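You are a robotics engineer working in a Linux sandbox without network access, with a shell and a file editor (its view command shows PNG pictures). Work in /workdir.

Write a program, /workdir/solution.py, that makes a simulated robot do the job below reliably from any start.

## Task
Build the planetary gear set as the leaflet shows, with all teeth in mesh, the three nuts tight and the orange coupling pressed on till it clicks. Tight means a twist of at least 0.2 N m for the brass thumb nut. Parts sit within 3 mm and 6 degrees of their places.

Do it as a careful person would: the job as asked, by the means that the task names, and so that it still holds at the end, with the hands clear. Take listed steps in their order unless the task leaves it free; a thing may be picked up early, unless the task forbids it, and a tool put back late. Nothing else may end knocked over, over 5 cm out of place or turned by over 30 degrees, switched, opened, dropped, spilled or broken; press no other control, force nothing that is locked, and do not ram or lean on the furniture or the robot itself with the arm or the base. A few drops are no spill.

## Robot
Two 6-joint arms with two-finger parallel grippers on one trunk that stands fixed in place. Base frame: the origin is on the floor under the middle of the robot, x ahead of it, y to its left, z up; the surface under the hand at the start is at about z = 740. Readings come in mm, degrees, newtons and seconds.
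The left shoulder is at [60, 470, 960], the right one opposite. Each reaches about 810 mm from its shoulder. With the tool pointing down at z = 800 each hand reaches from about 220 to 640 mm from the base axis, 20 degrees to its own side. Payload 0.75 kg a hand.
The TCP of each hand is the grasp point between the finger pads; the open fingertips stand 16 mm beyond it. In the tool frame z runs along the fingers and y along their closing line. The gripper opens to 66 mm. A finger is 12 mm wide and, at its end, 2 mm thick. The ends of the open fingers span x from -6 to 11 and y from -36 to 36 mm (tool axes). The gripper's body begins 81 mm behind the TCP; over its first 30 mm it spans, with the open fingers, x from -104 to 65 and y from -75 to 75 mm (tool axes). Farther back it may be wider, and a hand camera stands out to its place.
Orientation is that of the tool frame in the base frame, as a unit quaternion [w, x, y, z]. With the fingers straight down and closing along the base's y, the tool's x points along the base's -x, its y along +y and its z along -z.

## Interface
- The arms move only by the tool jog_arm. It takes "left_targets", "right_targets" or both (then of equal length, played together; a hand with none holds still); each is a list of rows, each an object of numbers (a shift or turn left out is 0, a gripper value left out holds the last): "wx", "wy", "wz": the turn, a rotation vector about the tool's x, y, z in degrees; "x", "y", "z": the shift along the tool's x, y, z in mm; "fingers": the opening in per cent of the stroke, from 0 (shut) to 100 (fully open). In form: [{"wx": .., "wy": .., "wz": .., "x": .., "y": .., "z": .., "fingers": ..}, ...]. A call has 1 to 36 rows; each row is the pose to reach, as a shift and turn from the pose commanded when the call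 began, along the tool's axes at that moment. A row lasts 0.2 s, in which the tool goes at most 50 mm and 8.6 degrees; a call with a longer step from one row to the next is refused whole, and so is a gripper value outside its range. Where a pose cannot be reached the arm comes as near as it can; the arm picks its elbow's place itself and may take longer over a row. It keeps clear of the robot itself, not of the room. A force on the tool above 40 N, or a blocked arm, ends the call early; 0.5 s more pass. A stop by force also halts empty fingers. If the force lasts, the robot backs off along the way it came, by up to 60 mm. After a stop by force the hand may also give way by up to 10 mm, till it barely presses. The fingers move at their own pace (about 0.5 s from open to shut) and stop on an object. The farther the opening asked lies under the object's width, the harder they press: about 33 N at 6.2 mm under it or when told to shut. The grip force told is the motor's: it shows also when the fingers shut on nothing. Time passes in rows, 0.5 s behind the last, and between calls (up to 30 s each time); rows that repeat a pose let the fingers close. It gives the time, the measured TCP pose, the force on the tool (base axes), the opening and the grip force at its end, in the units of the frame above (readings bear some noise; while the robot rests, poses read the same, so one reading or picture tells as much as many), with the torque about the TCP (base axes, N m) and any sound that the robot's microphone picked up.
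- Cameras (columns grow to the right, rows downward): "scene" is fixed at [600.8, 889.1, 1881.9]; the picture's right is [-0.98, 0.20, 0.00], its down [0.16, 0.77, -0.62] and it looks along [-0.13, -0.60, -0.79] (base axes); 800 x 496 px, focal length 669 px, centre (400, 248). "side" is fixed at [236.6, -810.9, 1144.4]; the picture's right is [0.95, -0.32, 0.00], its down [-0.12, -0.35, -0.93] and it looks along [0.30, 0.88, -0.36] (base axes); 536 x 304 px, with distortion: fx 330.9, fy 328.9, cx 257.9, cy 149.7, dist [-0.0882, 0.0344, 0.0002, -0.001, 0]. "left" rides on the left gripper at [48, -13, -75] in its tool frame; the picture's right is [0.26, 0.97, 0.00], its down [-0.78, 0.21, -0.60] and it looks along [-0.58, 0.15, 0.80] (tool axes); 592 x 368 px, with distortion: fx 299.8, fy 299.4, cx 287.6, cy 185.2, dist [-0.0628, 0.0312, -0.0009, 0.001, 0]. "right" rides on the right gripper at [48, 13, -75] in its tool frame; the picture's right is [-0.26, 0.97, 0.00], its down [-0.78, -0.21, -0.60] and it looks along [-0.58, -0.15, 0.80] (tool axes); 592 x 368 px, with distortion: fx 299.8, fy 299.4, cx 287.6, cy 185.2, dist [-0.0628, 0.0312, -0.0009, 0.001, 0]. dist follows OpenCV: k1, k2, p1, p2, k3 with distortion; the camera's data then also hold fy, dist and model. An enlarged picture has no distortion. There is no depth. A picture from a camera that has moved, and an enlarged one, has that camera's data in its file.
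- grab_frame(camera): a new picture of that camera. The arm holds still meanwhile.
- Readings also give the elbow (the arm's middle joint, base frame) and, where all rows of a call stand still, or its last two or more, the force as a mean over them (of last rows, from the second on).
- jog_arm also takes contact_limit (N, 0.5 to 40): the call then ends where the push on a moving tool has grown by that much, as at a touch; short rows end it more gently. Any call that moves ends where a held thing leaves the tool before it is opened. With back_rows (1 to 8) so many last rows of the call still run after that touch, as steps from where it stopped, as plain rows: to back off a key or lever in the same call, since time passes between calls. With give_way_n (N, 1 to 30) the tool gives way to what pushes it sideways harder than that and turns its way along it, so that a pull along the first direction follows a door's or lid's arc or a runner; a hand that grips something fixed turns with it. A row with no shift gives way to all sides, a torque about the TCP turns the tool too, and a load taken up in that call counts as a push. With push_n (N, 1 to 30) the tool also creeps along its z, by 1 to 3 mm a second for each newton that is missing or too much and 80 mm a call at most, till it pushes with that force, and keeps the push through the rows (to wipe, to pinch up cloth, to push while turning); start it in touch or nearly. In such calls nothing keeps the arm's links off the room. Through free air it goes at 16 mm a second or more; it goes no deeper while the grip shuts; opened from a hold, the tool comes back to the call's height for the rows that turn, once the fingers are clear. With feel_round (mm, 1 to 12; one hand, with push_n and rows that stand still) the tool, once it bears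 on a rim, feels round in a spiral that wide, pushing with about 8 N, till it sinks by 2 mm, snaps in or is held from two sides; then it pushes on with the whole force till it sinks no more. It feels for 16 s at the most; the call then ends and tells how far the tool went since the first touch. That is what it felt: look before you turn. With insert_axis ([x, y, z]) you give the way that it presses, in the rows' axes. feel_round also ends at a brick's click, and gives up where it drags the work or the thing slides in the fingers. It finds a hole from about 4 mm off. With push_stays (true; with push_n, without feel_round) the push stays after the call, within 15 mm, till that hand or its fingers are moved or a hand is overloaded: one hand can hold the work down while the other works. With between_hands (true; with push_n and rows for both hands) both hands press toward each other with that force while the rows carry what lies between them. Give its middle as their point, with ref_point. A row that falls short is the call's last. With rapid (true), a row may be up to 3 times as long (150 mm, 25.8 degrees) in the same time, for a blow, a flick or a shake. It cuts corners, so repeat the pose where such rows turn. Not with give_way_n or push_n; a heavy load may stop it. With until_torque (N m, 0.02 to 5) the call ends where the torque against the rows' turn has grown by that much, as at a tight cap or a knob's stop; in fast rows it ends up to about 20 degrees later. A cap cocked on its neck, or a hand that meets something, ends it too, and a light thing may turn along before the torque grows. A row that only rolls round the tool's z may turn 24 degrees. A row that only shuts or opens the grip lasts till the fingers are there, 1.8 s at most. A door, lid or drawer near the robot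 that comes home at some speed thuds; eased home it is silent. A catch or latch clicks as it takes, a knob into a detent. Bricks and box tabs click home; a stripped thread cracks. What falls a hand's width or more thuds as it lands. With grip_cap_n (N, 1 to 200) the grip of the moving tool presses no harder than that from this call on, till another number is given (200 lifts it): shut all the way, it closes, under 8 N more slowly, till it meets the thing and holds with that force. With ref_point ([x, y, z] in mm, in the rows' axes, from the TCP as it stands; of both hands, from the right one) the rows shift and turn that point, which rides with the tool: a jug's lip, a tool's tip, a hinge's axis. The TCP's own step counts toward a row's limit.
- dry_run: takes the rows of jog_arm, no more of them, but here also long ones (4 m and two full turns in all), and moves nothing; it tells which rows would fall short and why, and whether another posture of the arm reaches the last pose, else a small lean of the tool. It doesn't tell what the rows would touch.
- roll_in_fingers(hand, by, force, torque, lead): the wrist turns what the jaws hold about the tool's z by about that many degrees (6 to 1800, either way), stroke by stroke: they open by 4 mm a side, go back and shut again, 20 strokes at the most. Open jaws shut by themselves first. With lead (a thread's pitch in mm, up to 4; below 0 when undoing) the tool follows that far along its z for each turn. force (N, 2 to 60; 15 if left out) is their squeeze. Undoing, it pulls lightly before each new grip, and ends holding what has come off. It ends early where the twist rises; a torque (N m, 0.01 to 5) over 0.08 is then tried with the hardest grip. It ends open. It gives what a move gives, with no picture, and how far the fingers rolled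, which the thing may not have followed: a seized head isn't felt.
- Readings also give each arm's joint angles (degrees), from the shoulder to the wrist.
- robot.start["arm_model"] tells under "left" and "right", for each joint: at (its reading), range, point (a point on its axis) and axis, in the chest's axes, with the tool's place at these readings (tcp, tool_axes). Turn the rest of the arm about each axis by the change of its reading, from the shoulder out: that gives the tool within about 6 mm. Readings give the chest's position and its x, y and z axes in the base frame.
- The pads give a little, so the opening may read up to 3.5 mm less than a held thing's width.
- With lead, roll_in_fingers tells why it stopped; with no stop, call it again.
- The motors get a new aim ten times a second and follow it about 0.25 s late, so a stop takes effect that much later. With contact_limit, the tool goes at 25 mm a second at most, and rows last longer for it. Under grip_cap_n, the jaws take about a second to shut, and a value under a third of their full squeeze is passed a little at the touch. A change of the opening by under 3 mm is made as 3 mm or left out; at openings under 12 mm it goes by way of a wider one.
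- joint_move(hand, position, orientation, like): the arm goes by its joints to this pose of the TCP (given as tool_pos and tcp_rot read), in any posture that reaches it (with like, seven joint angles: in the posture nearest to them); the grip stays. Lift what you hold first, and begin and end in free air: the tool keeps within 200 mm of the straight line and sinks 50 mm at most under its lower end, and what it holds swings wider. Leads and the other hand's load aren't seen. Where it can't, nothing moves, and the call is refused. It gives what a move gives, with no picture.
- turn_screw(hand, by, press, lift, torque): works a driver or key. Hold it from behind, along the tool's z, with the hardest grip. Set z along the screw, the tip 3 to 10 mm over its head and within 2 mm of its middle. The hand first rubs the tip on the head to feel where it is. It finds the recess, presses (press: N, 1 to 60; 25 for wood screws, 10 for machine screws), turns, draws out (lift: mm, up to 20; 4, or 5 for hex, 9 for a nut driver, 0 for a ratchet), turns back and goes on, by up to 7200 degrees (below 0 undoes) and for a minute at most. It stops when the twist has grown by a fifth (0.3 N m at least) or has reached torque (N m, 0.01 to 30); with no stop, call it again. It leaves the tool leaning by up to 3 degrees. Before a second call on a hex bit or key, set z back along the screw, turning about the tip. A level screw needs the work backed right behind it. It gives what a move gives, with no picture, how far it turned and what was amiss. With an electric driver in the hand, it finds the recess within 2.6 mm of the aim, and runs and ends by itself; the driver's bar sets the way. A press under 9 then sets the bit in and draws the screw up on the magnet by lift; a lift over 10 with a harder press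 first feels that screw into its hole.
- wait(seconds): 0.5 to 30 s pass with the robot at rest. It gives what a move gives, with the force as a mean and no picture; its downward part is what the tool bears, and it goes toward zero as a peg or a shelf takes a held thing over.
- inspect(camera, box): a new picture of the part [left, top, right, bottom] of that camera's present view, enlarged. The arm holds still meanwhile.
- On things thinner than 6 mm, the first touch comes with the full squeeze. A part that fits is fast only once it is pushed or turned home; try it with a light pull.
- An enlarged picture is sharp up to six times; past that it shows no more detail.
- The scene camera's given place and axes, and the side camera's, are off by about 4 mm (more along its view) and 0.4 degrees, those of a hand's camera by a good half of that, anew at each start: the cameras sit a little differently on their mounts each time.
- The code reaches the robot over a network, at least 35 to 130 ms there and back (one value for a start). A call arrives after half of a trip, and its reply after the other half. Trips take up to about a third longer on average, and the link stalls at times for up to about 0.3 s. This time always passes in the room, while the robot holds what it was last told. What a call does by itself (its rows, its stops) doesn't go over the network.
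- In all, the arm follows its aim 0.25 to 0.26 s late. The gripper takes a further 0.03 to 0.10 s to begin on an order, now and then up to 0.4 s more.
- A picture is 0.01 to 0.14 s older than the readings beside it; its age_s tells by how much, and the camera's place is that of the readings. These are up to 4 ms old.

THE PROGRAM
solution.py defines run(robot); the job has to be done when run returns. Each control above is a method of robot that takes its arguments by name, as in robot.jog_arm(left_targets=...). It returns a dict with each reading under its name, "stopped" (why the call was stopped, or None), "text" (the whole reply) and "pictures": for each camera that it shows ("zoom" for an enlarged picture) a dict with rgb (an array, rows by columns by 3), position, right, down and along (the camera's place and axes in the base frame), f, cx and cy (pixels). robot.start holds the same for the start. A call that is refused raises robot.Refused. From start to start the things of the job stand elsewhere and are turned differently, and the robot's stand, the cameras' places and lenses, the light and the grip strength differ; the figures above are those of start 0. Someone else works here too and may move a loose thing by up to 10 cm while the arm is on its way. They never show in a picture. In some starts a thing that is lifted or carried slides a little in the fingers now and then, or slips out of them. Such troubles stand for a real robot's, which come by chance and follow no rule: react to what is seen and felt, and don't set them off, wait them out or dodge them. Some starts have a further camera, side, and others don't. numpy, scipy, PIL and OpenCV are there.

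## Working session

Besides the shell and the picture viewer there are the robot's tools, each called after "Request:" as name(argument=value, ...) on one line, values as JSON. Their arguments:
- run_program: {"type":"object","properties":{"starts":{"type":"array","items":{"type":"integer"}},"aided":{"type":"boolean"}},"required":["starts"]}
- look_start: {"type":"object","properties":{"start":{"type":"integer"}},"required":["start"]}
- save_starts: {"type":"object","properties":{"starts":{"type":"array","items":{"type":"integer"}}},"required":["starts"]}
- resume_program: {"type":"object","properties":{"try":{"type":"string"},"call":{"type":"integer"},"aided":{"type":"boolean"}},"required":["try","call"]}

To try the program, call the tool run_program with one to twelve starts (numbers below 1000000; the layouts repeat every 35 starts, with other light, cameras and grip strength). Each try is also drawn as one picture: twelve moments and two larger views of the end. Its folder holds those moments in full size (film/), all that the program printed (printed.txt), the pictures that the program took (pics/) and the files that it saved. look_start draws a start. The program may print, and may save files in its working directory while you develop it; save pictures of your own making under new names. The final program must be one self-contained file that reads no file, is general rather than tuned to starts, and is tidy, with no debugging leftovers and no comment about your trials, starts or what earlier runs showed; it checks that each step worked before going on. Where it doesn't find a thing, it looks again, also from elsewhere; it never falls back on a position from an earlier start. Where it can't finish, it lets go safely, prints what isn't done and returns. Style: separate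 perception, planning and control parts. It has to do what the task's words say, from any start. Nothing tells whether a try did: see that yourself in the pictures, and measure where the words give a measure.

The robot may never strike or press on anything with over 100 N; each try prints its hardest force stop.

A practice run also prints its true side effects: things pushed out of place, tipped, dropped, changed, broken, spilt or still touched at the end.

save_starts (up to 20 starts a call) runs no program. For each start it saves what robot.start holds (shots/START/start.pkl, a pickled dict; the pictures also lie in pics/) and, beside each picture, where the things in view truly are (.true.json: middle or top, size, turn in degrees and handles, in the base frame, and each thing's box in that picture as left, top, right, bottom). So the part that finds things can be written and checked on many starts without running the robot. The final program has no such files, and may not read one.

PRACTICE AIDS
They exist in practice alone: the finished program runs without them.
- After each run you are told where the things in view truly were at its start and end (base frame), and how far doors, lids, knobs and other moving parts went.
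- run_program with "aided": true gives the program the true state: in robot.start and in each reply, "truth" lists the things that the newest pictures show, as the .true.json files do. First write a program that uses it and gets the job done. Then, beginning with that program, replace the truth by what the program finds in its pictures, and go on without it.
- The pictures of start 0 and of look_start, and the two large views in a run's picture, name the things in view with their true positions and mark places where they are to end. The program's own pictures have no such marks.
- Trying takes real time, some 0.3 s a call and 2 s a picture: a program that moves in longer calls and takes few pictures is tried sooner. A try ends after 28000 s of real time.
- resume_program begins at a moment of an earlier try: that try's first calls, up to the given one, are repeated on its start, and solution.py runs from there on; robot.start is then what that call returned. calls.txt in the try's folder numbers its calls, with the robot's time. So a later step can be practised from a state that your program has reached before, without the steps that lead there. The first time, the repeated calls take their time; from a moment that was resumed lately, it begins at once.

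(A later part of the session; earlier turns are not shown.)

```bash
cd /workdir; cat src/i_plan.py
```

```text
# ======================================================================== planning

Grasp = collections.namedtuple('Grasp', 'cost heading lean side')
Move = collections.namedtuple('Move', 'cost arm thing grasp goal')
Drag = collections.namedtuple('Drag', 'cost arm thing grasp goal blockers')
LEANS = (0, 6, 12, 18, 24, 30, 36, 43, 50)
MOST_LOAD = 11.3                                    # N m; the shoulder lifts little more than this
TIGHTNESS = {7.0: 0.0, 4.0: 0.3, 2.0: 1.2, 0.7: 4.0, 0.0: math.inf}
WALLS = {HOUSING: 51.0, RING: 49.9}                 # what is too wide for the gripper is taken by its wall
EXTRA_MOVE = 3.0                                    # the cost of carrying a part once more


def cheapest(plans):
    return min((plan for plan in plans if plan and plan.cost < math.inf), key=lambda plan: plan.cost, default=None)


def reach_of(side, point):
    return np.linalg.norm((point - SHOULDERS[side])[..., :2], axis=-1)


def viewpoint(model, point, distance, lean=0.0, swing=0.0, roll=0.0, bank=0.0):
    """A pose of the tool, as near to the wish as the arm allows, from which its camera sees a point over the fingertips."""
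    heading = bearing_of(point - SHOULDERS[model.side])
    for farther, more, share in itertools.product((0, 40, 80, 140), range(0, 48 - int(lean), 4), (1.0, 0.7, 0.4)):
        rotation = about_z(heading + swing * share) @ about_x(bank * share) @ about_y(-lean - more) @ DOWN @ about_z(roll * share)
        eye = point - rotation @ unit([-0.36, 0, 0.93]) * (distance + farther)
        tool = pose(rotation, eye - rotation @ MOUNTS[model.side][:3, 3])
        if model.reaches(tool) and model.joints_for(tool)[2] > 26 and tool[2, 3] > TABLE + 115 and tool[0, 3] < 590:
            return tool
    return None


def survey_views(model, distance):
    """Poses from which an arm's camera looks down on its share of the table."""
    sign = np.sign(SHOULDERS[model.side][1])
    aims = [SHOULDERS[model.side] * [1, 1, 0] + polar(radius, sign * angle, TABLE)
            for radius in range(300, 800, 70) for angle in range(-70, 21, 10)]
    views = [viewpoint(model, aim, distance, -12, swing) for aim in aims if aim[0] > 250 for swing in (-35, 0, 35)]
    return [view for view in views if view is not None]


def grasp_pose(kind, placed, heading, lean, side=0):
    """The tool's pose that holds a part at this pose; side tells which side of a wide part's wall is held."""
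    rotation, slant = leaning(heading, lean), math.radians(lean)
    spot = polar(side * WALLS.get(kind, 0), heading + 90, kind.grip[1] + 3 * math.cos(slant) + 5 * math.sin(slant))
    pinch = Gripper.PINCH * [kind is not NUT, 1, 1]           # a nut is held on the wrist's axis
    tilt = aligning(UP, placed[:3, 2])
    return pose(tilt @ rotation, placed[:3, 3] + tilt @ (spot - rotation @ pinch))


def strain(model, tool, rise, weight):
    """How awkward it is for an arm to take a weight up and down by rise over this pose."""
    poses = tool, shifted(tool, UP * rise)
    if not all(model.reaches(each) for each in poses):
        return math.inf
    joints = np.array([model.joints_for(each) for each in poses])
    load = max(shoulder_load(model.side, each, weight) for each in joints)
    if load > MOST_LOAD:
        return math.inf
    return ((max(0.0, load - MOST_LOAD + 0.9) / 0.5) ** 2 + (max(0.0, 40 - joints[:, 2].min()) / 11) ** 2
            + (joints[0, 5] / 70) ** 2 + max(0.0, 30 - joints[:, 4].min()) / 10)


def grasp_cost(model, kind, placed, grasp, rise, spare, obstacles, weight):
    tool = grasp_pose(kind, placed, *grasp[1:])
    cost = strain(model, tool, rise, weight)
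    if cost < math.inf:
        cost += TIGHTNESS[Gripper(min(kind.grip[0] + spare, STROKE)).clearance(tool, obstacles)]
    return cost


def obstacles_round(bench, thing, placed, turning=False):
    """What the gripper must miss when it holds a thing at this pose, with the ears of a thing held by its wall."""
    points = np.vstack([bench.obstacles(thing), bench.table.clutter])
    points = points[np.linalg.norm(points[:, :2] - placed[:2, 3], axis=1) < 200]
    if thing.kind in WALLS and not turning:
        crown = thing.kind.shape.crown
        points = np.vstack([points, apply(placed, crown[np.linalg.norm(crown[:, :2], axis=1) > 57])])
    return points


def grasps(model, thing, lean, obstacles, weight):
    """The ways to take a thing with this lean, best first."""
    ahead, wide = bearing_of(thing.position - SHOULDERS[model.side]), thing.kind in WALLS
    ways = [Grasp(0.0, ahead + angle, lean, side) for angle in np.arange(-105, 106, 7.5 if wide else 15)
            for side in ((1, -1) if wide else (0,))]
    ways = [way._replace(cost=lean / 8 + grasp_cost(model, thing.kind, thing.pose, way, 35, 12, obstacles, weight)) for way in ways]
    return sorted(way for way in ways if way.cost < math.inf)


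def plan_move(arms, bench, thing, goals, mounting, leans=LEANS):
    """The best way for one of the arms to take a thing and set it at one of the goals; None if there is none."""
    kind, best = thing.kind, Move(math.inf, None, thing, None, None)
    rise = kind.catches[0] + 5 if mounting else 25
    here = obstacles_round(bench, thing, thing.pose)
    there = [obstacles_round(bench, thing, goal, not mounting) for goal in goals]
    for lean, arm in itertools.product(leans, arms):
        if lean / 8 >= best.cost or max(reach_of(arm.side, thing.position), min(reach_of(arm.side, goal[:3, 3]) for goal in goals)) > 810:
            continue
        takes = grasps(arm.model, thing, lean, here, kind.weight)
        for goal, obstacles in zip(goals, there) if takes else ():
            ahead = bearing_of(goal[:3, 3] - SHOULDERS[arm.side])
            if kind.period and mounting:
                options = [(take, ahead + wrap(take.heading + yaw_of(goal) - yaw_of(thing.pose) - ahead, kind.period) + extra)
                           for take in takes for extra in (0, -kind.period, kind.period)]
            else:
                options = [(takes[0], ahead + angle) for angle in range(-105, 106, 15)]
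            for take, heading in options:
                if take.cost < best.cost and abs(heading - ahead) < 110:
                    cost = take.cost + grasp_cost(arm.model, kind, goal, take._replace(heading=heading), rise, 6, obstacles, kind.weight)
                    if cost < best.cost:
                        best = Move(cost, arm, thing, take, upright(goal[:3, 3], yaw_of(thing.pose) + heading - take.heading))
    return cheapest([best])


def plan_mounting(arms, bench, thing, stand_in=None):
    """The best way to take a part straight to its place; with a stand-in, as if the part stood where that does."""
    things, bench.things = bench.things, [stand_in if stand_in and other is thing else other for other in bench.things]
    move = plan_move(arms, bench, stand_in or thing, bench.slots(thing.kind), True, (0,) if thing.kind is NUT else LEANS)
    bench.things = things
    return move


def free_spots(bench, thing, costs_of, count, keep_off=()):
    """A few places on the table, well apart, with room for this thing and the fingers; the cheapest first."""
    radius = 0.8 * thing.kind.radius if thing.kind.period else thing.kind.radius
    spots = TableMap.CELLS[::2, ::2][bench.table.room[::2, ::2] > 0.6 * radius + 24]
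    taken = np.vstack([bench.obstacles(thing), bench.table.clutter, [other.position for other in bench.things if other is not thing], *keep_off])
    gaps = cKDTree(taken[:, :2]).query(spots[:, :2])[0] - thing.kind.radius
    costs = np.where(gaps > 12, costs_of(spots) + (np.maximum(0, 45 - gaps) / 18) ** 2, math.inf)
    chosen = []
    while len(chosen) < count and len(spots) and costs.min() < math.inf:
        chosen.append(spots[costs.argmin()])
        costs[np.linalg.norm(spots - chosen[-1], axis=1) < 35] = math.inf
    return chosen


def stretch(side, kind, points):
    """A rough cost of handling a kind of part at these points."""
    reach = reach_of(side, points)
    return (np.maximum(0, reach - 570 + 18 * kind.weight) / 35) ** 2 + (np.maximum(0, 300 - reach) / 35) ** 2


def plan_relay(arms, builder, bench, thing):
    """The best way to bring a part to a spot from which the builder mounts it well."""
    plans = []
    for arm in arms:
        if reach_of(arm.side, thing.position) < 810:
            least = min(reach_of(arm.side, thing.position) - 120, 640)

            def costs_of(spots):
                return (stretch(builder.side, thing.kind, spots) + stretch(arm.side, thing.kind, spots)
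                        + (np.maximum(0, least - reach_of(arm.side, spots)) / 60) ** 2)

            for spot in free_spots(bench, thing, costs_of, 5):
                first = plan_move([arm], bench, thing, [upright(spot)], False)
                second = first and plan_mounting([builder], bench, thing, Thing(thing.kind, first.goal))
                if second:
                    plans.append(first._replace(cost=first.cost + second.cost + EXTRA_MOVE))
    return cheapest(plans)


def plan_clearing(arms, builder, bench, thing, keep_off):
    """The best way to carry a part away from some points."""
    plans = []
    for arm in arms:
        def costs_of(spots):
            return (stretch(arm.side, thing.kind, spots) + np.minimum(stretch(builder.side, thing.kind, spots), EXTRA_MOVE)
                    + np.linalg.norm(spots - thing.position, axis=1) / 400)

        for spot in free_spots(bench, thing, costs_of, 3, [keep_off]) if reach_of(arm.side, thing.position) < 810 else ():
            move = plan_move([arm], bench, thing, [upright(spot)], False)
            plans.append(move and move._replace(cost=move.cost + costs_of(spot[None])[0]))
    return cheapest(plans)


def housing_cost(side, placed):
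    """How badly the housing stands for the arm that is to build in it."""
    farthest = reach_of(side, apply(placed, [[*stud, 0] for stud in STUDS])).max()
    return math.inf if farthest > 582 else (max(0.0, farthest - 545) / 14) ** 2


def gaps_to(outline, points):
    """How far each of the points lies outside the convex hull of an outline, seen from above."""
    planes = ConvexHull(outline[:, :2]).equations
    return (points[:, :2] @ planes[:, :2].T + planes[:, 2]).max(1)


def swept(thing, goal):
    """Points all over the ground that a thing covers on its way to the goal."""
    return np.vstack([thing.crown[::3] + (goal[:3, 3] - thing.position) * share for share in np.linspace(0, 1, 5)])


def plan_drag(arm, bench, thing, cost_at, extra_cost):
    """The best way to draw a thing over the table toward an arm, with the parts that must make way first."""
    inward = bearing_of(SHOULDERS[arm.side] - thing.position)
    rim = thing.crown[ConvexHull(thing.crown[:, :2]).vertices]
    others = [(other, other.crown, gaps_to(rim, other.crown).min()) for other in bench.things if other is not thing
              and (not other.mounted or other is bench.housing) and other.gap_to(thing.position) < 420]
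    around = obstacles_round(bench, thing, thing.pose)
    takes = [take for lean in LEANS for take in grasps(arm.model, thing, lean, around, 0.0)]
    plans = []
    for angle in range(-36, 37, 6) if takes else ():
        skews = [abs(wrap(take.heading + 90 * take.side - inward - angle)) * abs(take.side) for take in takes]
        cost, skew, take = min((take.cost + (skew / extra_cost) ** 2, skew, take) for take, skew in zip(takes, skews))
        for distance in range(20, 250, 10):
            shift = polar(distance, inward + angle)
            goal = shifted(thing.pose, shift)
            overhang = max(0.0, 45 - bench.table.room_at(apply(goal, 0.7 * thing.kind.bounds)).min()) / 15
            total = cost + cost_at(goal) + distance / 60 + (angle / 25) ** 2 + overhang ** 2
            if total == math.inf or overhang >= 3 or total > min((plan.cost for plan in plans), default=math.inf):
                continue
            margin, blockers = 9 + skew * thing.kind.radius / 400, []
            for other, crown, gap in others:
                passing, final = gaps_to(np.vstack([rim, rim + shift]), crown).min(), gaps_to(rim + shift, crown).min()
                if passing < min(margin, gap - 0.5) or other.kind in LEAFLET and final < min(margin + 8, gap):
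                    blockers.append(other)
            if all(other.kind in LEAFLET for other in blockers):
                total += sum(EXTRA_MOVE * max(1.0, other.kind.weight / 2) for other in blockers)
                plans.append(Drag(total, arm, thing, take, goal, blockers))
    return cheapest(plans)


def plan_housing(arm, bench):
    """What it takes to make this arm the builder: a drag of the housing, which may be none, and its cost."""
    housing = bench.housing
    stay = Drag(housing_cost(arm.side, housing.pose), arm, housing, None, housing.pose, [])
    return cheapest([stay, plan_drag(arm, bench, housing, lambda goal: 1 + housing_cost(arm.side, goal), 22)])


def choose_builder(arms, bench):
    def cost(arm):
        plan = plan_housing(arm, bench)
        fetching = sum(min(stretch(arm.side, thing.kind, thing.position), EXTRA_MOVE) for thing in bench.loose())
        return fetching + (plan.cost if plan else 100 + reach_of(arm.side, bench.housing.position))

    return min(arms, key=cost)


def plan_slide(arms, bench, thing):
    """The best way to draw a part that is too far to be lifted toward one of the arms."""
    def cost_at(arm, goal):
        return 2 * stretch(arm.side, thing.kind, goal[:3, 3])

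    return cheapest(plan_drag(arm, bench, thing, functools.partial(cost_at, arm), 60) for arm in arms)


def within_reach(model, tool, weight=0.0):
    """The pose itself, or one as much nearer to the shoulder as the arm needs."""
    inward = unit((SHOULDERS[model.side] - tool[:3, 3]) * [1, 1, 0])
    for _ in range(60):
        joints = model.joints_for(tool)
        if joints[2] > 22 and shoulder_load(model.side, joints, weight) < MOST_LOAD + 0.2:
            break
        tool = shifted(tool, 3 * inward)
    return tool


def hover_pose(model, tool, rise, obstacles):
    """A pose at least rise over the tool's, at which the fingers can open all the way."""
    for extra in range(0, 120, 10):
        hover = within_reach(model, shifted(tool, UP * (rise + extra)))
        if Gripper(STROKE).clearance(hover, obstacles) >= 7:
            break
    return hover


def least_height(tool, load, obstacles):
    """How high the tool must be for the points of load, given in its frame, to pass over the obstacles."""
    points = apply(tool, load)
    under = np.linalg.norm(points[:, None, :2] - obstacles[:, :2], axis=2) < 48
    tops = np.where(under, obstacles[:, 2], TABLE).max(1, initial=TABLE + 10)
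    return tool[2, 3] + np.max(tops + 18 - points[:, 2])


def route(model, start, goal, bench, held, hold):
    """A path from start to goal, over the things on the table and in front of what stands behind them."""
    load, weight = Gripper.UNDERSIDE, held.kind.weight if held else 0.0
    if held:
        load = np.vstack([load, apply(hold, held.kind.bounds)])
    leave, arrive, clutter = start, goal, bench.table.clutter
    if len(clutter):
        width = 60 + (2 * held.kind.radius if held else 0)
        gaps, nearest = cKDTree(clutter[:, :2]).query(np.linspace(start[:2, 3], goal[:2, 3], 25))
        if gaps.min() < min(width + 30, gaps[0] - 5, gaps[-1] - 5):
            front = clutter[nearest, 0].min() - width
            leave, arrive = (shifted(end, [min(0.0, front - end[0, 3]), 0, 0]) for end in (start, goal))
    first, last = model.joints_for(leave), model.joints_for(arrive)
    count = math.ceil(max(np.max(np.abs(last - first) / [4, 4, 5, 5, 5, 6]), np.linalg.norm(arrive[:3, 3] - leave[:3, 3]) / 28)) + 1
    across = [pose(model.tool(first + (last - first) * share)[:3, :3], leave[:3, 3] + (arrive - leave)[:3, 3] * share)
              for share in 0.5 - 0.5 * np.cos(np.pi * np.arange(1, count + 1) / count)]
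    level = between(start, leave) + across + between(arrive, goal)
    obstacles = bench.obstacles(held)[::3]
    floor = max(least_height(within_reach(model, tool, weight), load, obstacles) for tool in [start] + level)
    up, *level = (within_reach(model, shifted(tool, UP * max(0.0, floor - tool[2, 3])), weight) for tool in [start] + level)
    near = between(goal, level[-1], 5.0)[0]
    return between(start, up, 22) + level + between(level[-1], near, 18) + between(near, goal, 2.0)
```

```bash
cd /workdir; cat src/k_hand.py
```

```text
class Mishap(Exception):
    """A step did not go as planned."""


class Hand(Arm):
    """What an arm does with the things on the bench: look at them, take them, carry them and set them down."""

    def __init__(self, robot, model, bench):
        super().__init__(robot, model)
        self.bench, self.partner, self.parked = bench, None, False
        self.held, self.hold, self.origin, self.idle_sag = None, None, None, self.extra_sag

    def stopped(self, reason):
        """Passes on why a call was stopped, unless the part has left the fingers."""
        if self.held and self.width < self.held.kind.grip[0] - 5.5:
            thing, self.held, self.extra_sag = self.held, None, self.idle_sag
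            self.bench.lose(thing, (self.tool @ self.hold)[:3, 3])
            raise Mishap(f'the {thing.kind.name} slipped out of the fingers')
        return reason

    def rise(self, height, step=8.0, **options):
        goal = within_reach(self.model, shifted(self.tool, UP * height), self.held.kind.weight if self.held else 0.0)
        return self.stopped(self.follow(between(self.tool, goal, step), free=False, **options))

    def ease(self):
        """Takes the push off whatever the hand bears on."""
        self.follow([self.tool] * 2, free=False)

    def go(self, goal, opening=None):
        for _ in range(3):
            self.anchor()
            if not self.stopped(self.follow(route(self.model, self.tool, goal, self.bench, self.held, self.hold), opening=opening)):
                return
            self.rise(20)
        raise Mishap(f'the {self.side} arm was stopped on its way')

    def park(self):
        if not self.parked:
            heading = -10 * np.sign(SHOULDERS[self.side][1])
            self.go(pose(leaning(heading), SHOULDERS[self.side] + polar(270, heading, 20)), STROKE)
            self.parked = True

    def travel(self, goal, opening=None):
        self.partner.park()
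        self.parked = False
        self.go(goal, opening)

    def view(self, point, distance, *manner):
        """Brings the camera to look at a point; tells whether the arm can."""
        tool = viewpoint(self.model, point, distance, *manner)
        if tool is not None:
            self.travel(tool, STROKE)
        return tool is not None

    def scan(self):
        """Takes a wide picture, and a closer one of each patch in it that no known thing accounts for."""
        wide, tried = self.look(), []
        while patches := [patch for patch in strange_patches(wide, self.bench.things)
                          if all(np.linalg.norm(patch.spot - old.spot) > 6 or patch.area < 0.7 * old.area for old in tried)]:
            tried.append(patches[0])
            thing = identify(self.bench, wide, self.look(ball(patches[0].spot, patches[0].radius + 22), 0.0), patches[0])
            if thing:
                self.bench.add(thing)
        return wide

    def hover(self, thing, grasp):
        """Goes over a thing with open fingers; gives a picture of it."""
        rise = max(45.0, 25 + min(thing.kind.height, 71) - thing.kind.grip[1])
        obstacles = np.vstack([self.bench.obstacles(), self.bench.table.clutter])
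        self.travel(hover_pose(self.model, grasp_pose(thing.kind, thing.pose, *grasp[1:]), rise, obstacles), STROKE)
        return self.look(np.vstack([thing.bounds, ball(thing.position, 30)]), 0.15)

    def close_on(self, thing, grasp):
        """Comes down round a thing from over it and grips it."""
        kind, tool = thing.kind, grasp_pose(thing.kind, thing.pose, *grasp[1:])
        opening = min(STROKE, kind.grip[0] + 12)
        over = shifted(tool, UP * max(13 + min(kind.height, 71) - kind.grip[1], self.tool[2, 3] - tool[2, 3] - 25))
        stopped = self.follow(between(self.tool, within_reach(self.model, over), 8), opening=opening) or self.glide(tool, 8)
        if not stopped and 1.6 < np.linalg.norm((self.tool - tool)[:3, 3]) < 5:
            self.follow([tool] * 2)
        if not stopped and np.linalg.norm((self.tool - tool)[:3, 3]) < 4:
            self.hold, self.origin, self.idle_sag = inverse(self.tool) @ thing.pose, thing.pose, self.extra_sag
            self.grip(0)
            if abs(self.width - kind.grip[0] + 0.7) < 3.5:
                if not grasp.side:
                    self.hold[1, 3] -= apply(self.hold, [0, 0, kind.grip[1]])[1]
                return
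            self.grip(opening)
        self.rise(45)
        raise Mishap(f'the fingers missed the {kind.name}')

    def find_again(self, thing, grasp):
        """Looks at a part from over it, and makes sure that it still stands where it did."""
        fit = self.bench.see_loose(self.hover(thing, grasp), thing)
        if fit.score < 0.5:
            self.bench.lose(thing, thing.position)
            raise Mishap(f'the {thing.kind.name} is not where it was')
        thing.pose = fit.pose

    def take(self, thing, grasp):
        self.find_again(thing, grasp)
        self.close_on(thing, grasp)
        self.held = thing
        self.stopped(self.glide(within_reach(self.model, shifted(self.tool, UP * 35), thing.kind.weight), 8))
        self.see_held()

    def see_held(self):
        """Measures how the part sits in the fingers."""
        self.held.pose = self.tool @ self.hold
        picture = self.look(self.held.bounds, 0.15)
        fit = self.bench.see_held(picture, self.held, self.hold)
        if fit.score > 0.35:
            self.hold = inverse(picture.tool) @ fit.pose
        self.held.pose = picture.tool @ self.hold

    def over(self, goal, height):
        """The tool's pose that holds the part at this height over its goal."""
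        return shifted(goal, UP * height) @ inverse(self.hold)

    def offset(self, goal):
        """The twist from the goal to the part in the fingers."""
        return pose_twist(inverse(goal) @ self.tool @ self.hold)

    def sink(self, goal, height, step=2.0):
        return self.stopped(self.follow(between(self.tool, self.over(goal, height), step, 1.0), free=False))

    def let_go(self, spare):
        """Opens the fingers a little and draws them off the part that they held."""
        thing, self.held, self.extra_sag = self.held, None, self.idle_sag
        thing.pose = self.tool @ self.hold
        self.ease()
        self.grip(thing.kind.grip[0] + spare)
        self.rise(min(thing.kind.height, 71) - thing.kind.grip[1] + 25, 5.0)
        self.anchor()

    def set_down(self, goal):
        thing = self.held
        self.travel(self.over(goal, 25))
        self.see_held()
        self.sink(goal, 6, 5.0)
        self.sink(goal, -3)
        self.let_go(10)
        thing.pose = pose(aligning(thing.pose[:3, 2], goal[:3, 2]) @ thing.pose[:3, :3], [*thing.position[:2], goal[2, 3]])

    def carry(self, move):
        self.take(move.thing, move.grasp)
        self.set_down(move.goal)

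    def pull(self, thing, shift):
        """Draws the thing in the fingers over the table, leaning into its friction bit by bit."""
        start, way, lead = self.tool, unit(shift), np.zeros(6)
        for _ in range(int(np.linalg.norm(shift) / 6) + 12):
            done = (self.tool - start)[:3, 3] @ way
            left = np.linalg.norm(shift) - done
            if left < 4 or self.width < thing.kind.grip[0] - 5:
                break
            aim = self.model.joints_for(shifted(start, way * (done + min(left, 14))))
            if self.send(between(self.command, chain(self.side, aim - self.droop(aim)[0] + lead)[0], 7, 2)):
                lead = np.zeros(6)
            else:
                lead = lead + 0.6 * (aim - self.joints)
        self.held = thing
        self.let_go(12)
        thing.pose = upright([*thing.position[:2], TABLE], yaw_of(thing.pose))


class Builder(Hand):
    """A hand that also puts parts into the housing."""

    def see_goal(self, goal):
        """The place for the held part, as a new picture shows it."""
        picture = self.look()
        self.held.pose = picture.tool @ self.hold
        self.bench.see_assembly(picture)
        return self.bench.slot_near(self.held.kind, goal)

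    def line_up(self, goal, height):
        """Brings the part straight over its place, no lower than this height; gives that place."""
        for round_ in range(4):
            goal = self.see_goal(goal)
            offset = self.offset(goal)
            if not self.held.kind.period:
                goal, offset[5] = goal @ pose(about_z(offset[5])), 0.0
            if np.linalg.norm(offset[:2]) < 0.8 + 0.15 * round_ and np.abs(offset[3:]).max() < 0.7:
                break
            self.stopped(self.follow(between(self.tool, self.over(goal, np.clip(offset[2] - 1, height - 1.5, height + 2)), 1.5, 0.7)))
        return goal

    def work_in(self, goal, width, force):
        """Presses the part lightly on what it caught on, and circles till it finds its way."""
        height = self.offset(goal)[2]
        path = [goal @ upright(polar(width * min(1, step / 3, (16 - step) / 3), 45 * step, height)) for step in range(17)]
        forces = [-UP * force * min(1, (step + 1) / 2) for step in range(17)]
        self.stopped(self.follow([place @ inverse(self.hold) for place in path], forces=forces))
        self.see_held()

    def pass_catch(self, goal, catch):
        """Lowers the part past a height at which it may catch; gives its goal, which a gear may have turned."""
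        low, past = max(catch - 7, -3), max(catch - 4, 1.8)
        self.sink(goal, low)
        for width, force, angle in ((1.5, 4, 12), (3.0, 6, -6), (3.0, 9, -12), (1.5, 9, 18)):
            if self.offset(goal)[2] < past:
                return goal
            if self.held.kind is SUN and self.offset(goal)[2] < 16.5:
                self.sink(goal, catch + 3)
                goal = goal @ pose(about_z(angle))
                self.stopped(self.follow(between(self.tool, self.over(goal, catch + 3), 2, 4), free=False))
            else:
                self.work_in(goal, width, force)
            self.sink(goal, low)
        if self.offset(goal)[2] < past:
            return goal
        raise Mishap(f'the {self.held.kind.name} caught on its way in')

    def lower(self, goal):
        for catch in self.held.kind.catches:
            if self.offset(goal)[2] > catch + 12:
                self.stopped(self.glide(self.over(goal, catch + 6), 4, free=False))
                goal = self.line_up(goal, catch + 5)
            goal = self.pass_catch(goal, catch)
        height = math.inf
        while 1.5 < self.offset(goal)[2] < height - 2:
            height = self.offset(goal)[2]
            self.sink(goal, max(height - 12, -3))
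        return goal

    def press_home(self, goal):
        """Pushes the coupling on till it clicks."""
        for force in (8, 14, 20, 26):
            tool = self.over(goal, self.offset(goal)[2])
            self.stopped(self.follow([tool] * 4, forces=[-UP * force * share for share in (0.7, 0.85, 1, 1)]))
            if any(sound in self.reply.get('heard', '') for sound in ('snap', 'click')):
                return

    def roll(self, angle, step, opening, **options):
        """Sets the fingers, then turns the hand about its own axis."""
        count = math.ceil(abs(angle) / step)
        rows = [{'fingers': 100 * opening / STROKE}] + [{'wz': angle * (row + 1) / count} for row in range(count)]
        self.note(self.robot.jog_arm(**{self.side + '_targets': rows}, **options))
        self.command = self.command @ pose(about_z(angle))
        if self.reply['stopped']:
            self.lose_track(stopped=True)
            self.ease()
        return self.reply['stopped']

    def take_new_hold(self, nut, goal):
        """Lets go of the nut, turns back and centres the fingers on it; gives its height over its seat."""
        self.roll(-158 - solve_joints(self.side, self.command)[5], 23.9, 34)
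        self.bench.see_assembly(self.look())
        goal = self.bench.slot_near(NUT, goal)
        fit = self.bench.see_mounted(self.look(apply(goal, ball(UP * 12, 22))), nut, goal)
        offset = pose_twist(inverse(goal) @ fit.pose)
        if fit.score < 0.6 or np.linalg.norm(offset[:2]) > 2.5:
            raise Mishap('the nut is not on its stud')
        nut.pose = fit.pose
        middle = goal[:3, 3] + UP * (offset[2] + NUT.grip[1] + TIP - 0.5)
        if np.linalg.norm(self.tool[:3, 3] - middle) > 1.8:
            self.follow(between(self.tool, pose(aligning(self.tool[:3, 2], -UP) @ self.tool[:3, :3], middle), 1.5), free=False)
        return offset[2]

    def screw_down(self, nut, goal):
        """Runs the nut down its stud with a light grip, then tightens it slowly with a firm one."""
        self.held, self.extra_sag = None, self.idle_sag
        self.ease()
        self.roll(158 - solve_joints(self.side, self.command)[5], 23.9, 22.5)
        heights = [self.take_new_hold(nut, goal)]
        while heights[-1] > 0.85:
            if len(heights) > 3 and heights[-4] - heights[-1] < 0.6:
                raise Mishap('the nut does not run down its stud')
            self.roll(min(316, (heights[-1] - 0.6) * 360 / THREAD_PITCH), 23.9, 22.5)
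            heights.append(self.take_new_hold(nut, goal))
        for _ in range(4):
            if self.roll(155, 4.5, 0, until_torque=0.2) or self.roll(145, 4.5, 0, until_torque=0.2):
                torques = []
                while len(torques) < 6 and (len(torques) < 3 or max(torques) < NUT_TORQUE):
                    self.roll(2.5, 3, 0)
                    torques.append(self.reply[self.side + '_torque'][2])
                self.ease()
                if max(torques) >= NUT_TORQUE:
                    return
            self.take_new_hold(nut, goal)
        raise Mishap('the nut does not come tight')

    def inspect_mounted(self, thing, goal):
        """Steps back from a part that was let go in the housing, and makes sure that it sits in its place."""
        self.rise(40, 14, opening=STROKE)
        for swing in (-30, 30, None):
            self.bench.see_assembly(self.look(self.bench.housing.bounds), learn=True)
            goal = self.bench.slot_near(thing.kind, goal)
            picture = self.look(apply(goal, thing.kind.bounds), 0.3)
            self.bench.see_assembly(picture)
            goal = self.bench.slot_near(thing.kind, goal)
            fit = self.bench.see_mounted(picture, thing, goal)
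            offset = pose_twist(inverse(goal) @ fit.pose)
            if fit.score > 0.45 and np.abs(offset[:3]).max() < 2 and np.linalg.norm(offset[3:5]) < 4:
                thing.pose = upright([*fit.pose[:2, 3], goal[2, 3]], yaw_of(fit.pose))
                return self.bench.set_mounted(thing)
            if swing:
                self.view(goal[:3, 3], 220, 12, swing)
        if fit.score > 0.45:
            thing.pose = fit.pose
        else:
            self.bench.lose(thing, goal[:3, 3])
        raise Mishap(f'the {thing.kind.name} does not sit in its place')

    def mount(self, move):
        thing, kind = move.thing, move.thing.kind
        self.take(thing, move.grasp)
        self.travel(self.over(move.goal, kind.catches[0] + 7))
        self.see_held()
        goal = self.lower(self.line_up(move.goal, kind.catches[0] + 3))
        if kind is COUPLING:
            self.press_home(goal)
        if kind is NUT:
            try:
                self.screw_down(thing, goal)
            finally:
                self.grip(34)
                self.rise(45, 6)
                self.anchor()
                self.roll(-solve_joints(self.side, self.command)[5], 23.9, STROKE)
        else:
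            self.let_go(6)
        self.inspect_mounted(thing, goal)
```

```bash
cd /workdir; cat src/l_job.py dev/h_main.py dev/h_state.py dev/mk.sh dev/build.sh dev/off.py
```

```text
# ======================================================================== the job

class Unfinished(Exception):
    """The job cannot go on."""


class Job:
    """The order of the work, and what to do when a step fails."""

    CALIBRATION_VIEWS = [(260, 20, 35, 30, 0), (260, 10, -35, -30, 0), (230, 0, 0, 50, -15), (230, 0, 0, -50, 15), (250, 35, 0, 0, 0)]

    def __init__(self, robot):
        models = [ArmModel(side) for side in ('left', 'right')]
        self.bench = Bench(models)
        self.hands = [Builder(robot, model, self.bench) for model in models]
        self.hands[0].partner, self.hands[1].partner = self.hands[::-1]
        self.builder = None

    def sight_housing(self, hand, aims):
        """Searches for the housing round these points; gives a picture of it and its fit."""
        for aim, swing in itertools.product(aims, (0, 25)):
            for _ in range(2):
                if not hand.view(np.array([*aim[:2], TABLE + 20]), 340, 0, swing):
                    break
                picture = hand.look()
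                spots = [picture.on_level(picture.pixels(patch.spot), TABLE + 25) for patch in green_patches(picture)[:3]]
                fits = [fit_housing(picture, upright([*spot[:2], TABLE]), 55) for spot in spots]
                if not fits:
                    break
                fit = max(fits, key=merit_of)
                if fit.score > 0.62 and fit.count > 200:
                    return picture, fit
                aim = spots[0]
        raise Unfinished('the housing was not found')

    def calibrate(self, hand):
        """Measures the housing from several sides, which tells the errors of the arm and its camera."""
        bench = self.bench
        aims = [(500, 90), (500, -150), (500, 300)]
        picture, fit = self.sight_housing(hand, [bench.housing.position] + aims if bench.housing else aims)
        if not bench.housing:
            bench.place_housing(fit.pose)
        bench.learn(picture, fit)
        for manner in self.CALIBRATION_VIEWS:
            if hand.view(bench.housing.position + UP * 50, *manner):
                picture = hand.look(ball(bench.housing.position + UP * 45, 95), 0.12)
                fit = fit_housing(picture, bench.housing.pose, 35, (-4, 0, 4))
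                if fit.score > 0.55 and fit.count > 150:
                    bench.learn(picture, fit)

    def survey(self, hand, distance, enough):
        """Looks over the table on this arm's side, each time from where most of it is still unseen."""
        table, sign = self.bench.table, np.sign(SHOULDERS[hand.side][1])
        wanted = TableMap.WORK_AREA & (sign * TableMap.CELLS[..., 1] > -20)
        if hand.width < STROKE - 2:
            hand.park()
        wide = hand.look()
        views = [(view, table.would_search(wide, view @ hand.model.mount) & wanted) for view in survey_views(hand.model, distance)]
        while views:
            gains = np.array([np.sum(cells & ~table.searched) * TableMap.CELL ** 2 for _, cells in views])
            if gains.max() < enough():
                break
            ways = [np.abs(hand.model.joints_for(view) - hand.joints).max() for view, _ in views]
            view, _ = views.pop(int(np.argmax(gains / np.add(ways, 70))))
            hand.travel(view, STROKE)
            table.note(hand.scan(), self.bench.things)

    def set_up(self):
        for hand in self.hands:
            hand.park()
        for hand in self.hands:
            self.calibrate(hand)
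            self.survey(hand, 380, lambda: 5000)
        self.bench.table.conclude(self.bench.things)
        if self.bench.missing():
            for hand in self.hands[::-1]:
                self.survey(hand, 330, lambda: 500 if self.bench.missing() else math.inf)
            self.bench.table.conclude(self.bench.things)
        self.builder = choose_builder(self.hands, self.bench)

    def search(self, kind):
        """Looks for a part: first round where one was lost, then over the whole table."""
        bench = self.bench
        for (spot, distance, swing) in [(spot, *manner) for spot in bench.lost for manner in ((330, 0), (300, 40), (300, -40))]:
            hand = min(self.hands, key=lambda hand: reach_of(hand.side, spot) - 60 * (not hand.parked))
            if kind in bench.missing() and hand.view(np.array([*spot[:2], TABLE]), distance, -6, swing):
                hand.scan()
        bench.lost = []
        for distance in (380, 270):
            bench.table.searched[:] = False
            for hand in sorted(self.hands, key=lambda hand: hand.parked):
                if kind in bench.missing():
                    self.survey(hand, distance, lambda: 1000 if kind in bench.missing() else math.inf)
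        if not bench.loose(kind):
            raise Unfinished(f'no {kind.name} was found')

    def find_housing_again(self, hand):
        bench = self.bench
        for swing in (25, -25):
            hand.view(bench.housing.position + UP * 50, 260, 0, swing)
            picture = hand.look(bench.housing.bounds, 0.15)
            fit = fit_housing(picture, bench.housing.pose, 30, range(-30, 31, 4))
            if fit.score < 0.55:
                picture, fit = self.sight_housing(hand, [bench.housing.position])
            if swing > 0:
                bench.place_housing(fit.pose)
            bench.learn(picture, fit)

    def drag(self, plan):
        """Takes the next step of a drag: carries off a part that is in the way, or draws the thing itself."""
        hand, thing, shift = plan.arm, plan.thing, plan.goal[:3, 3] - plan.thing.position
        if plan.blockers:
            keep_off = swept(thing, plan.goal)
            move = cheapest(plan_clearing(self.hands, self.builder, self.bench, blocker, keep_off) for blocker in plan.blockers)
            if not move:
                raise Unfinished(f'there is no room to move the {thing.kind.name}')
            return move.arm.carry(move)
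        if thing is self.bench.housing:
            if self.bench.see_assembly(hand.hover(thing, plan.grasp)).score < 0.4:
                return self.find_housing_again(hand)
        else:
            hand.find_again(thing, plan.grasp)
        hand.close_on(thing, plan.grasp)
        hand.pull(thing, shift)
        if thing is self.bench.housing:
            self.find_housing_again(hand)

    def bring_housing(self):
        """Takes a step toward having the housing where the builder reaches all of it; tells whether it is there."""
        if housing_cost(self.builder.side, self.bench.housing.pose) < 3:
            return True
        plan = plan_housing(self.builder, self.bench)
        if not plan:
            raise Unfinished('the housing cannot be brought within reach')
        if plan.grasp:
            self.drag(plan)
        return not plan.grasp

    def advance(self, kind):
        """Takes a step toward having all parts of a kind mounted; tells whether they are."""
        bench = self.bench
        if len(bench.mounted(kind)) == kind.count:
            return True
        if not bench.loose(kind) or bench.lost and kind in bench.missing():
            self.search(kind)
        things = [thing for thing in bench.loose(kind) if bench.in_housing(thing)] or bench.loose(kind)
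        move = cheapest(plan_mounting(self.hands, bench, thing) for thing in things)
        if not move or move.cost > EXTRA_MOVE + 1.5:
            relay = cheapest(plan_relay(self.hands, self.builder, bench, thing) for thing in ([move.thing] if move else things))
            if relay and cheapest([move, relay]) is relay:
                relay.arm.carry(relay)
                return False
        if move:
            move.arm.mount(move)
        elif slide := cheapest(plan_slide(self.hands, bench, thing) for thing in things):
            self.drag(slide)
        else:
            raise Unfinished(f'the {kind.name} cannot be taken')
        return False

    def put_back(self):
        """Sets whatever a hand still holds down where it came from."""
        for hand in self.hands:
            if hand.held:
                hand.rise(hand.held.kind.catches[0] + 12, 4)
                hand.set_down(hand.origin)

    def pursue(self, step, most):
        """Repeats a step till it tells that it is done."""
        for _ in range(most):
            try:
                self.put_back()
                if step():
                    return
            except Mishap as mishap:
                print(f'Trying again: {mishap}.')
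        raise Unfinished('a step failed too often')

    def build(self):
        if not self.builder:
            self.set_up()
        if self.bench.mounted() == [self.bench.housing]:
            self.pursue(self.bring_housing, 16)
        for kind in LEAFLET:
            self.pursue(functools.partial(self.advance, kind), 8 + 4 * kind.count)

    def finish(self):
        """Lets go safely and takes the hands out of the way."""
        for step in [self.put_back] + [hand.park for hand in sorted(self.hands, key=lambda hand: hand.parked)]:
            try:
                step()
            except Mishap as mishap:
                print(f'While letting go, {mishap}.')


def run(robot):
    job = Job(robot)
    try:
        job.build()
    except (Unfinished, Mishap, robot.Refused) as trouble:
        print(f'Stopping: {trouble}.')
    job.finish()
    left = [kind.name for kind in LEAFLET if len(job.bench.mounted(kind)) < kind.count]
    print('Not mounted: ' + ', '.join(left) + '.' if left else 'The gear set is built.')
import gzip, traceback
np.set_printoptions(linewidth=200, suppress=True, precision=1)
class G: robot = None; job = None; fits = []; pics = 0
def log(*a):
    with open('log.txt', 'a') as f: print('%4d %6.1f' % (G.robot.n, G.robot.t), *a, file=f)
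def snap(tag, pic, *items):
    im = None
    for (shape, placed, hid), col in zip(items, ((255, 0, 255), (0, 255, 255), (255, 255, 0))): im = draw(pic, shape, placed, im, col, hid)
    im = pic.rgb[:, :, ::-1].copy() if im is None else im
    cv2.putText(im, f'{G.robot.n} {tag}', (4, 14), 0, 0.5, (0, 0, 255), 1); os.makedirs('d', exist_ok=True); cv2.imwrite(f'd/{G.robot.n:04d}_{tag.split()[0]}.jpg', im)
def after(owner, name, fn):
    orig = owner[name] if isinstance(owner, dict) else getattr(owner, name)
    def g(*a, **k):
        t0 = time.time(); r = orig(*a, **k); G.dt = time.time() - t0
        fn(r, *a, **k); return r
    owner.__setitem__(name, g) if isinstance(owner, dict) else setattr(owner, name, g)
def before(owner, name, fn):
    orig = getattr(owner, name)
    def g(*a, **k):
        fn(*a, **k); return orig(*a, **k)
    setattr(owner, name, g)
class Rec2(Rec):
    t = 0.0
    def __getattr__(s, k):
        if k.startswith('__') or k == 'r': raise AttributeError(k)
        f = getattr(s.r, k)
        def g(**kw):
            s.n += 1; r = f(**kw); s.t = r.get('t', s.t)
            if r.get('stopped') and 'torque grew' not in r['stopped']: log('!! STOP', r['stopped'][:110])
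            if r.get('heard'): log('!! heard', r['heard'])
            return r
        return g
def xy(p): return '(%.0f %.0f)' % (p[0], p[1])
def show_move(m): return m and '%s %s %s cost %.1f head %.0f lean %d -> %s' % (m.arm.side, m.thing.kind.name, xy(m.thing.position), m.cost, m.grasp.heading, m.grasp.lean, xy(m.goal[:3, 3]))
def on_identify(r, bench, wide, close, patch):
    best = sorted(G.fits, key=lambda x: -x[1].score)[:3]; G.fits = []
    hue = np.median(close.sample(close.hue, apply(r.pose, r.kind.shape.faces)), axis=0).round(2).tolist() if r else ''
    log('identify', xy(patch.spot), 'a%.0f r%.0f' % (patch.area, patch.radius), r and r.kind.name, hue, '|', *['%s %.2f n%d' % (k.name, f.score, f.count) for k, f in best], '%.1fs' % G.dt)
    snap('id ' + (r.kind.name if r else ''), close, *([(r.kind.shape, r.pose, ())] if r else []))
def checkpoint(j, *a):
    os.makedirs('ck', exist_ok=True); pickle.dump(dump_job(j, G.robot.n), gzip.open(f'ck/{G.robot.n:04d}.pkl', 'wb', 1))
    if STOP and (STOP == 'setup' or a and a[0].name == STOP): raise Unfinished('stop asked')
def instrument():
    g = instrument.__globals__
    after(Bench, 'fit_standing', lambda r, s, p, kind, *a: G.fits.append((kind, r)))
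    after(g, 'identify', on_identify)
    after(g, 'fit_housing', lambda r, p, *a: log('housing fit %.2f n%d' % (r.score, r.count), xy(r.pose[:3, 3]), '%.0f' % yaw_of(r.pose)))
    after(Hand, 'scan', lambda r, s: log('scanned', s.side, xy(s.tool[:3, 3]), 'missing', len(s.bench.missing())))
    after(Bench, 'see_loose', lambda r, s, p, t: (G.fits.clear(), log(' loose %.2f' % r.score, pose_twist(inverse(t.pose) @ r.pose)), snap('loose %.2f' % r.score, p, (t.kind.shape, r.pose, ()))))
    after(Bench, 'see_held', lambda r, s, p, t, hold: (log(' held %.2f n%d' % (r.score, r.count), pose_twist(inverse(p.tool @ hold) @ r.pose)), snap('held %.2f' % r.score, p, (t.kind.shape, r.pose, ()))))
    after(Bench, 'see_mounted', lambda r, s, p, t, e: (log(' seated %.2f n%d' % (r.score, r.count), pose_twist(inverse(e) @ r.pose)), snap('seated %.2f' % r.score, p, (t.kind.shape, r.pose, s.hiders(t, near=t.position)))))
    after(Bench, 'see_carrier', lambda r, s, p: setattr(G, 'carrier', 'carrier %.2f %.1f' % (r.score, yaw_of(inverse(s.housing.pose) @ r.pose))))
    after(Bench, 'see_assembly', lambda r, s, p, learn=False: (setattr(G, 'asm', 'asm %.2f n%d %s' % (r.score, r.count, (r.pose - s.calibration.housing)[:3, 3])), setattr(G, 'pic', p), learn and log(' ', G.asm, getattr(G, 'carrier', ''))))
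    after(Builder, 'see_goal', lambda r, s, goal: (log(' align', s.offset(r), G.asm, getattr(G, 'carrier', '')), snap('align', G.pic, *[(x.kind.shape, x.pose, s.bench.hiders(x, near=x.position)) for x in [s.bench.housing] + s.bench.mounted(CARRIER) + [s.held]])))
    after(Hand, 'sink', lambda r, s, goal, h, *a: log(' sink %.1f' % h, s.offset(goal), 'F', s.force))
    after(Builder, 'work_in', lambda r, s, goal, w, f: log(' ! work', w, f, s.offset(goal), 'F', s.force))
    after(Builder, 'roll', lambda r, s, a, step, o, **k: step < 20 and log(' roll %.0f' % a, 'Tz', s.reply[s.side + '_torque'][2], 'w', s.width, bool(r)))
    after(Hand, 'close_on', lambda r, s, t, g: log(' gripped w', s.width, 'F', s.reply[s.side + '_grip_force'], 'err', (s.tool - grasp_pose(t.kind, t.pose, *g[1:]))[:3, 3]))
    before(Builder, 'mount', lambda s, m: log('MOUNT', show_move(m)))
    before(Hand, 'carry', lambda s, m: log('CARRY', show_move(m)))
    before(Job, 'drag', lambda s, p: log('DRAG', show_move(p), 'side', p.grasp.side, [b.kind.name for b in p.blockers]))
    after(Hand, 'pull', lambda r, s, t, shift: log(' pulled', shift, xy(t.position)))
    before(Job, 'search', lambda s, k: log('SEARCH', k.name))
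    Mishap.__init__ = lambda s, m: log('!! MISHAP', m)
    before(Job, 'advance', checkpoint); before(Job, 'bring_housing', checkpoint)
    after(Job, 'set_up', lambda r, s: (log('SETUP', s.builder.side, 'missing', [k.name for k in s.bench.missing()], len(s.bench.things)), cv2.imwrite('map.png', map_image(s.bench))))
    def started(r, s, robot):
        G.job = s
        if RESUME: st = pickle.load(gzip.open(RESUME)); load_job(s, st); robot.n = st['n']; robot.t = st['t']
    after(Job, '__init__', started)
core_run = run
def run(robot):
    G.robot = Rec2(robot); instrument()
    try: core_run(G.robot)
    except Exception: log(traceback.format_exc()); print(traceback.format_exc()[-500:])
    log('END')


KINDS = {k.name: k for k in LEAFLET + [HOUSING, PARTS_BLOCK]}
def dump_job(j, n):
    b = j.bench
    hands = [{k: (b.things.index(v) if k == 'held' and v else v) for k, v in h.__dict__.items() if k not in ('robot', 'model', 'bench', 'partner', 'reply') and not callable(v)} for h in j.hands]
    return dict(n=n, t=j.hands[0].reply['t'], hands=hands, builder=j.builder and j.builder.side, errors=[h.model.errors for h in j.hands], things=[dict(t.__dict__, kind=t.kind.name) for t in b.things],
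                places=b.calibration.places, sightings=b.calibration.sightings, table=b.table.__dict__, lost=b.lost)
def load_job(j, st):
    b = j.bench; b.things = []
    for d in st['things']:
        t = Thing(None, None); t.__dict__.update(d); t.kind = KINDS[d['kind']]; b.things.append(t)
    b.housing = next(t for t in b.things if t.kind is HOUSING); b.calibration.places, b.calibration.sightings = st['places'], st['sightings']; b.table.__dict__.update(st['table']); b.lost = st['lost']
    for h, d, e in zip(j.hands, st['hands'], st['errors']):
        h.__dict__.update(d); h.model.adopt(e); h.held = None if d['held'] is None else b.things[d['held']]
        if h.side == st['builder']: j.builder = h
def map_image(b, scale=3):
    T = b.table; m = np.dstack([T.bare * 60 + (T.room > 0) * 60, (T.room > 0) * 110, T.seen * 70]).astype(np.uint8); m[T.index(T.clutter)] = 200
    m = np.ascontiguousarray(cv2.resize(m[::-1, ::-1], None, fx=scale, fy=scale, interpolation=cv2.INTER_NEAREST))
    for t in b.things:
        for p in t.crown: cv2.circle(m, map_px(p, scale), 1, (0, 255, 0) if t.mounted else (255, 0, 255), -1)
    for t in b.things: cv2.putText(m, t.kind.name.split()[-1][:4], map_px(t.position, scale), 0, 0.4, (255, 255, 255), 1)
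    return m
def map_px(p, scale=3):
    c = TableMap.CELLS; return (int((c[-1, -1, 1] + 2.5 - p[1]) / 5 * scale), int((c[-1, -1, 0] + 2.5 - p[0]) / 5 * scale))
#!/bin/bash
# mk.sh STOP RESUME
cd /workdir; echo "STOP, RESUME = ${1:-None}, ${2:-None}" > dev/h_opt.py; dev/build.sh h_state.py h_opt.py h_main.py $3
#!/bin/bash
cd /workdir; cat src/*.py > dev/core.py; cat dev/core.py dev/tools.py > dev/lib.py
if [ -n "$1" ]; then (cat dev/lib.py dev/h_common.py; for f in "$@"; do cat dev/$f; done) > solution.py; else cp dev/core.py solution.py; fi
python -m py_compile solution.py && python dev/lint.py solution.py
import sys, json, pickle, glob
sys.path.insert(0,'/workdir/dev')
from lib import *
from PIL import Image
def load_pic(path, model, opening=66):
    d = json.load(open(path[:-4] + '.json')); d['rgb'] = np.array(Image.open(path).convert('RGB')); return Picture(d, model, opening)
def load_state(path):
    st = pickle.load(open(path, 'rb')); K = {k.name: k for k in LEAFLET + [HOUSING]}
    models = {s: ArmModel(s) for s in ('left', 'right')}
    for m, e in zip(models.values(), st['errors']): m.adopt(e)
    b = Bench(list(models.values())); b.calibration.places, b.calibration.sightings = st['places'], st['sightings']
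    for d in st['things']:
        t = Thing(None, None); t.__dict__.update(d); t.kind = K[d['kind']]; b.things.append(t)
    b.housing = b.things[0]; return models, b, st
def rectify(pic, frame, z, half=60, res=8):
    g = np.arange(-half, half, 1 / res); X, Y = np.meshgrid(g, -g)
    P = apply(frame, np.dstack([X, Y, X * 0 + z])); return cv2.remap(pic.rgb[:, :, ::-1], pic.pixels(P).astype(np.float32), None, cv2.INTER_CUBIC)
def pic_map(d):
    calls = [int(l.split()[0]) for l in open(d + '/calls.txt') if l.split()[-1] == 'inspect']
    return dict(zip(calls, sorted(glob.glob(d + '/pics/*zoom.png'), key=lambda p: int(p.split('/')[-1].split('_')[0]))))
```

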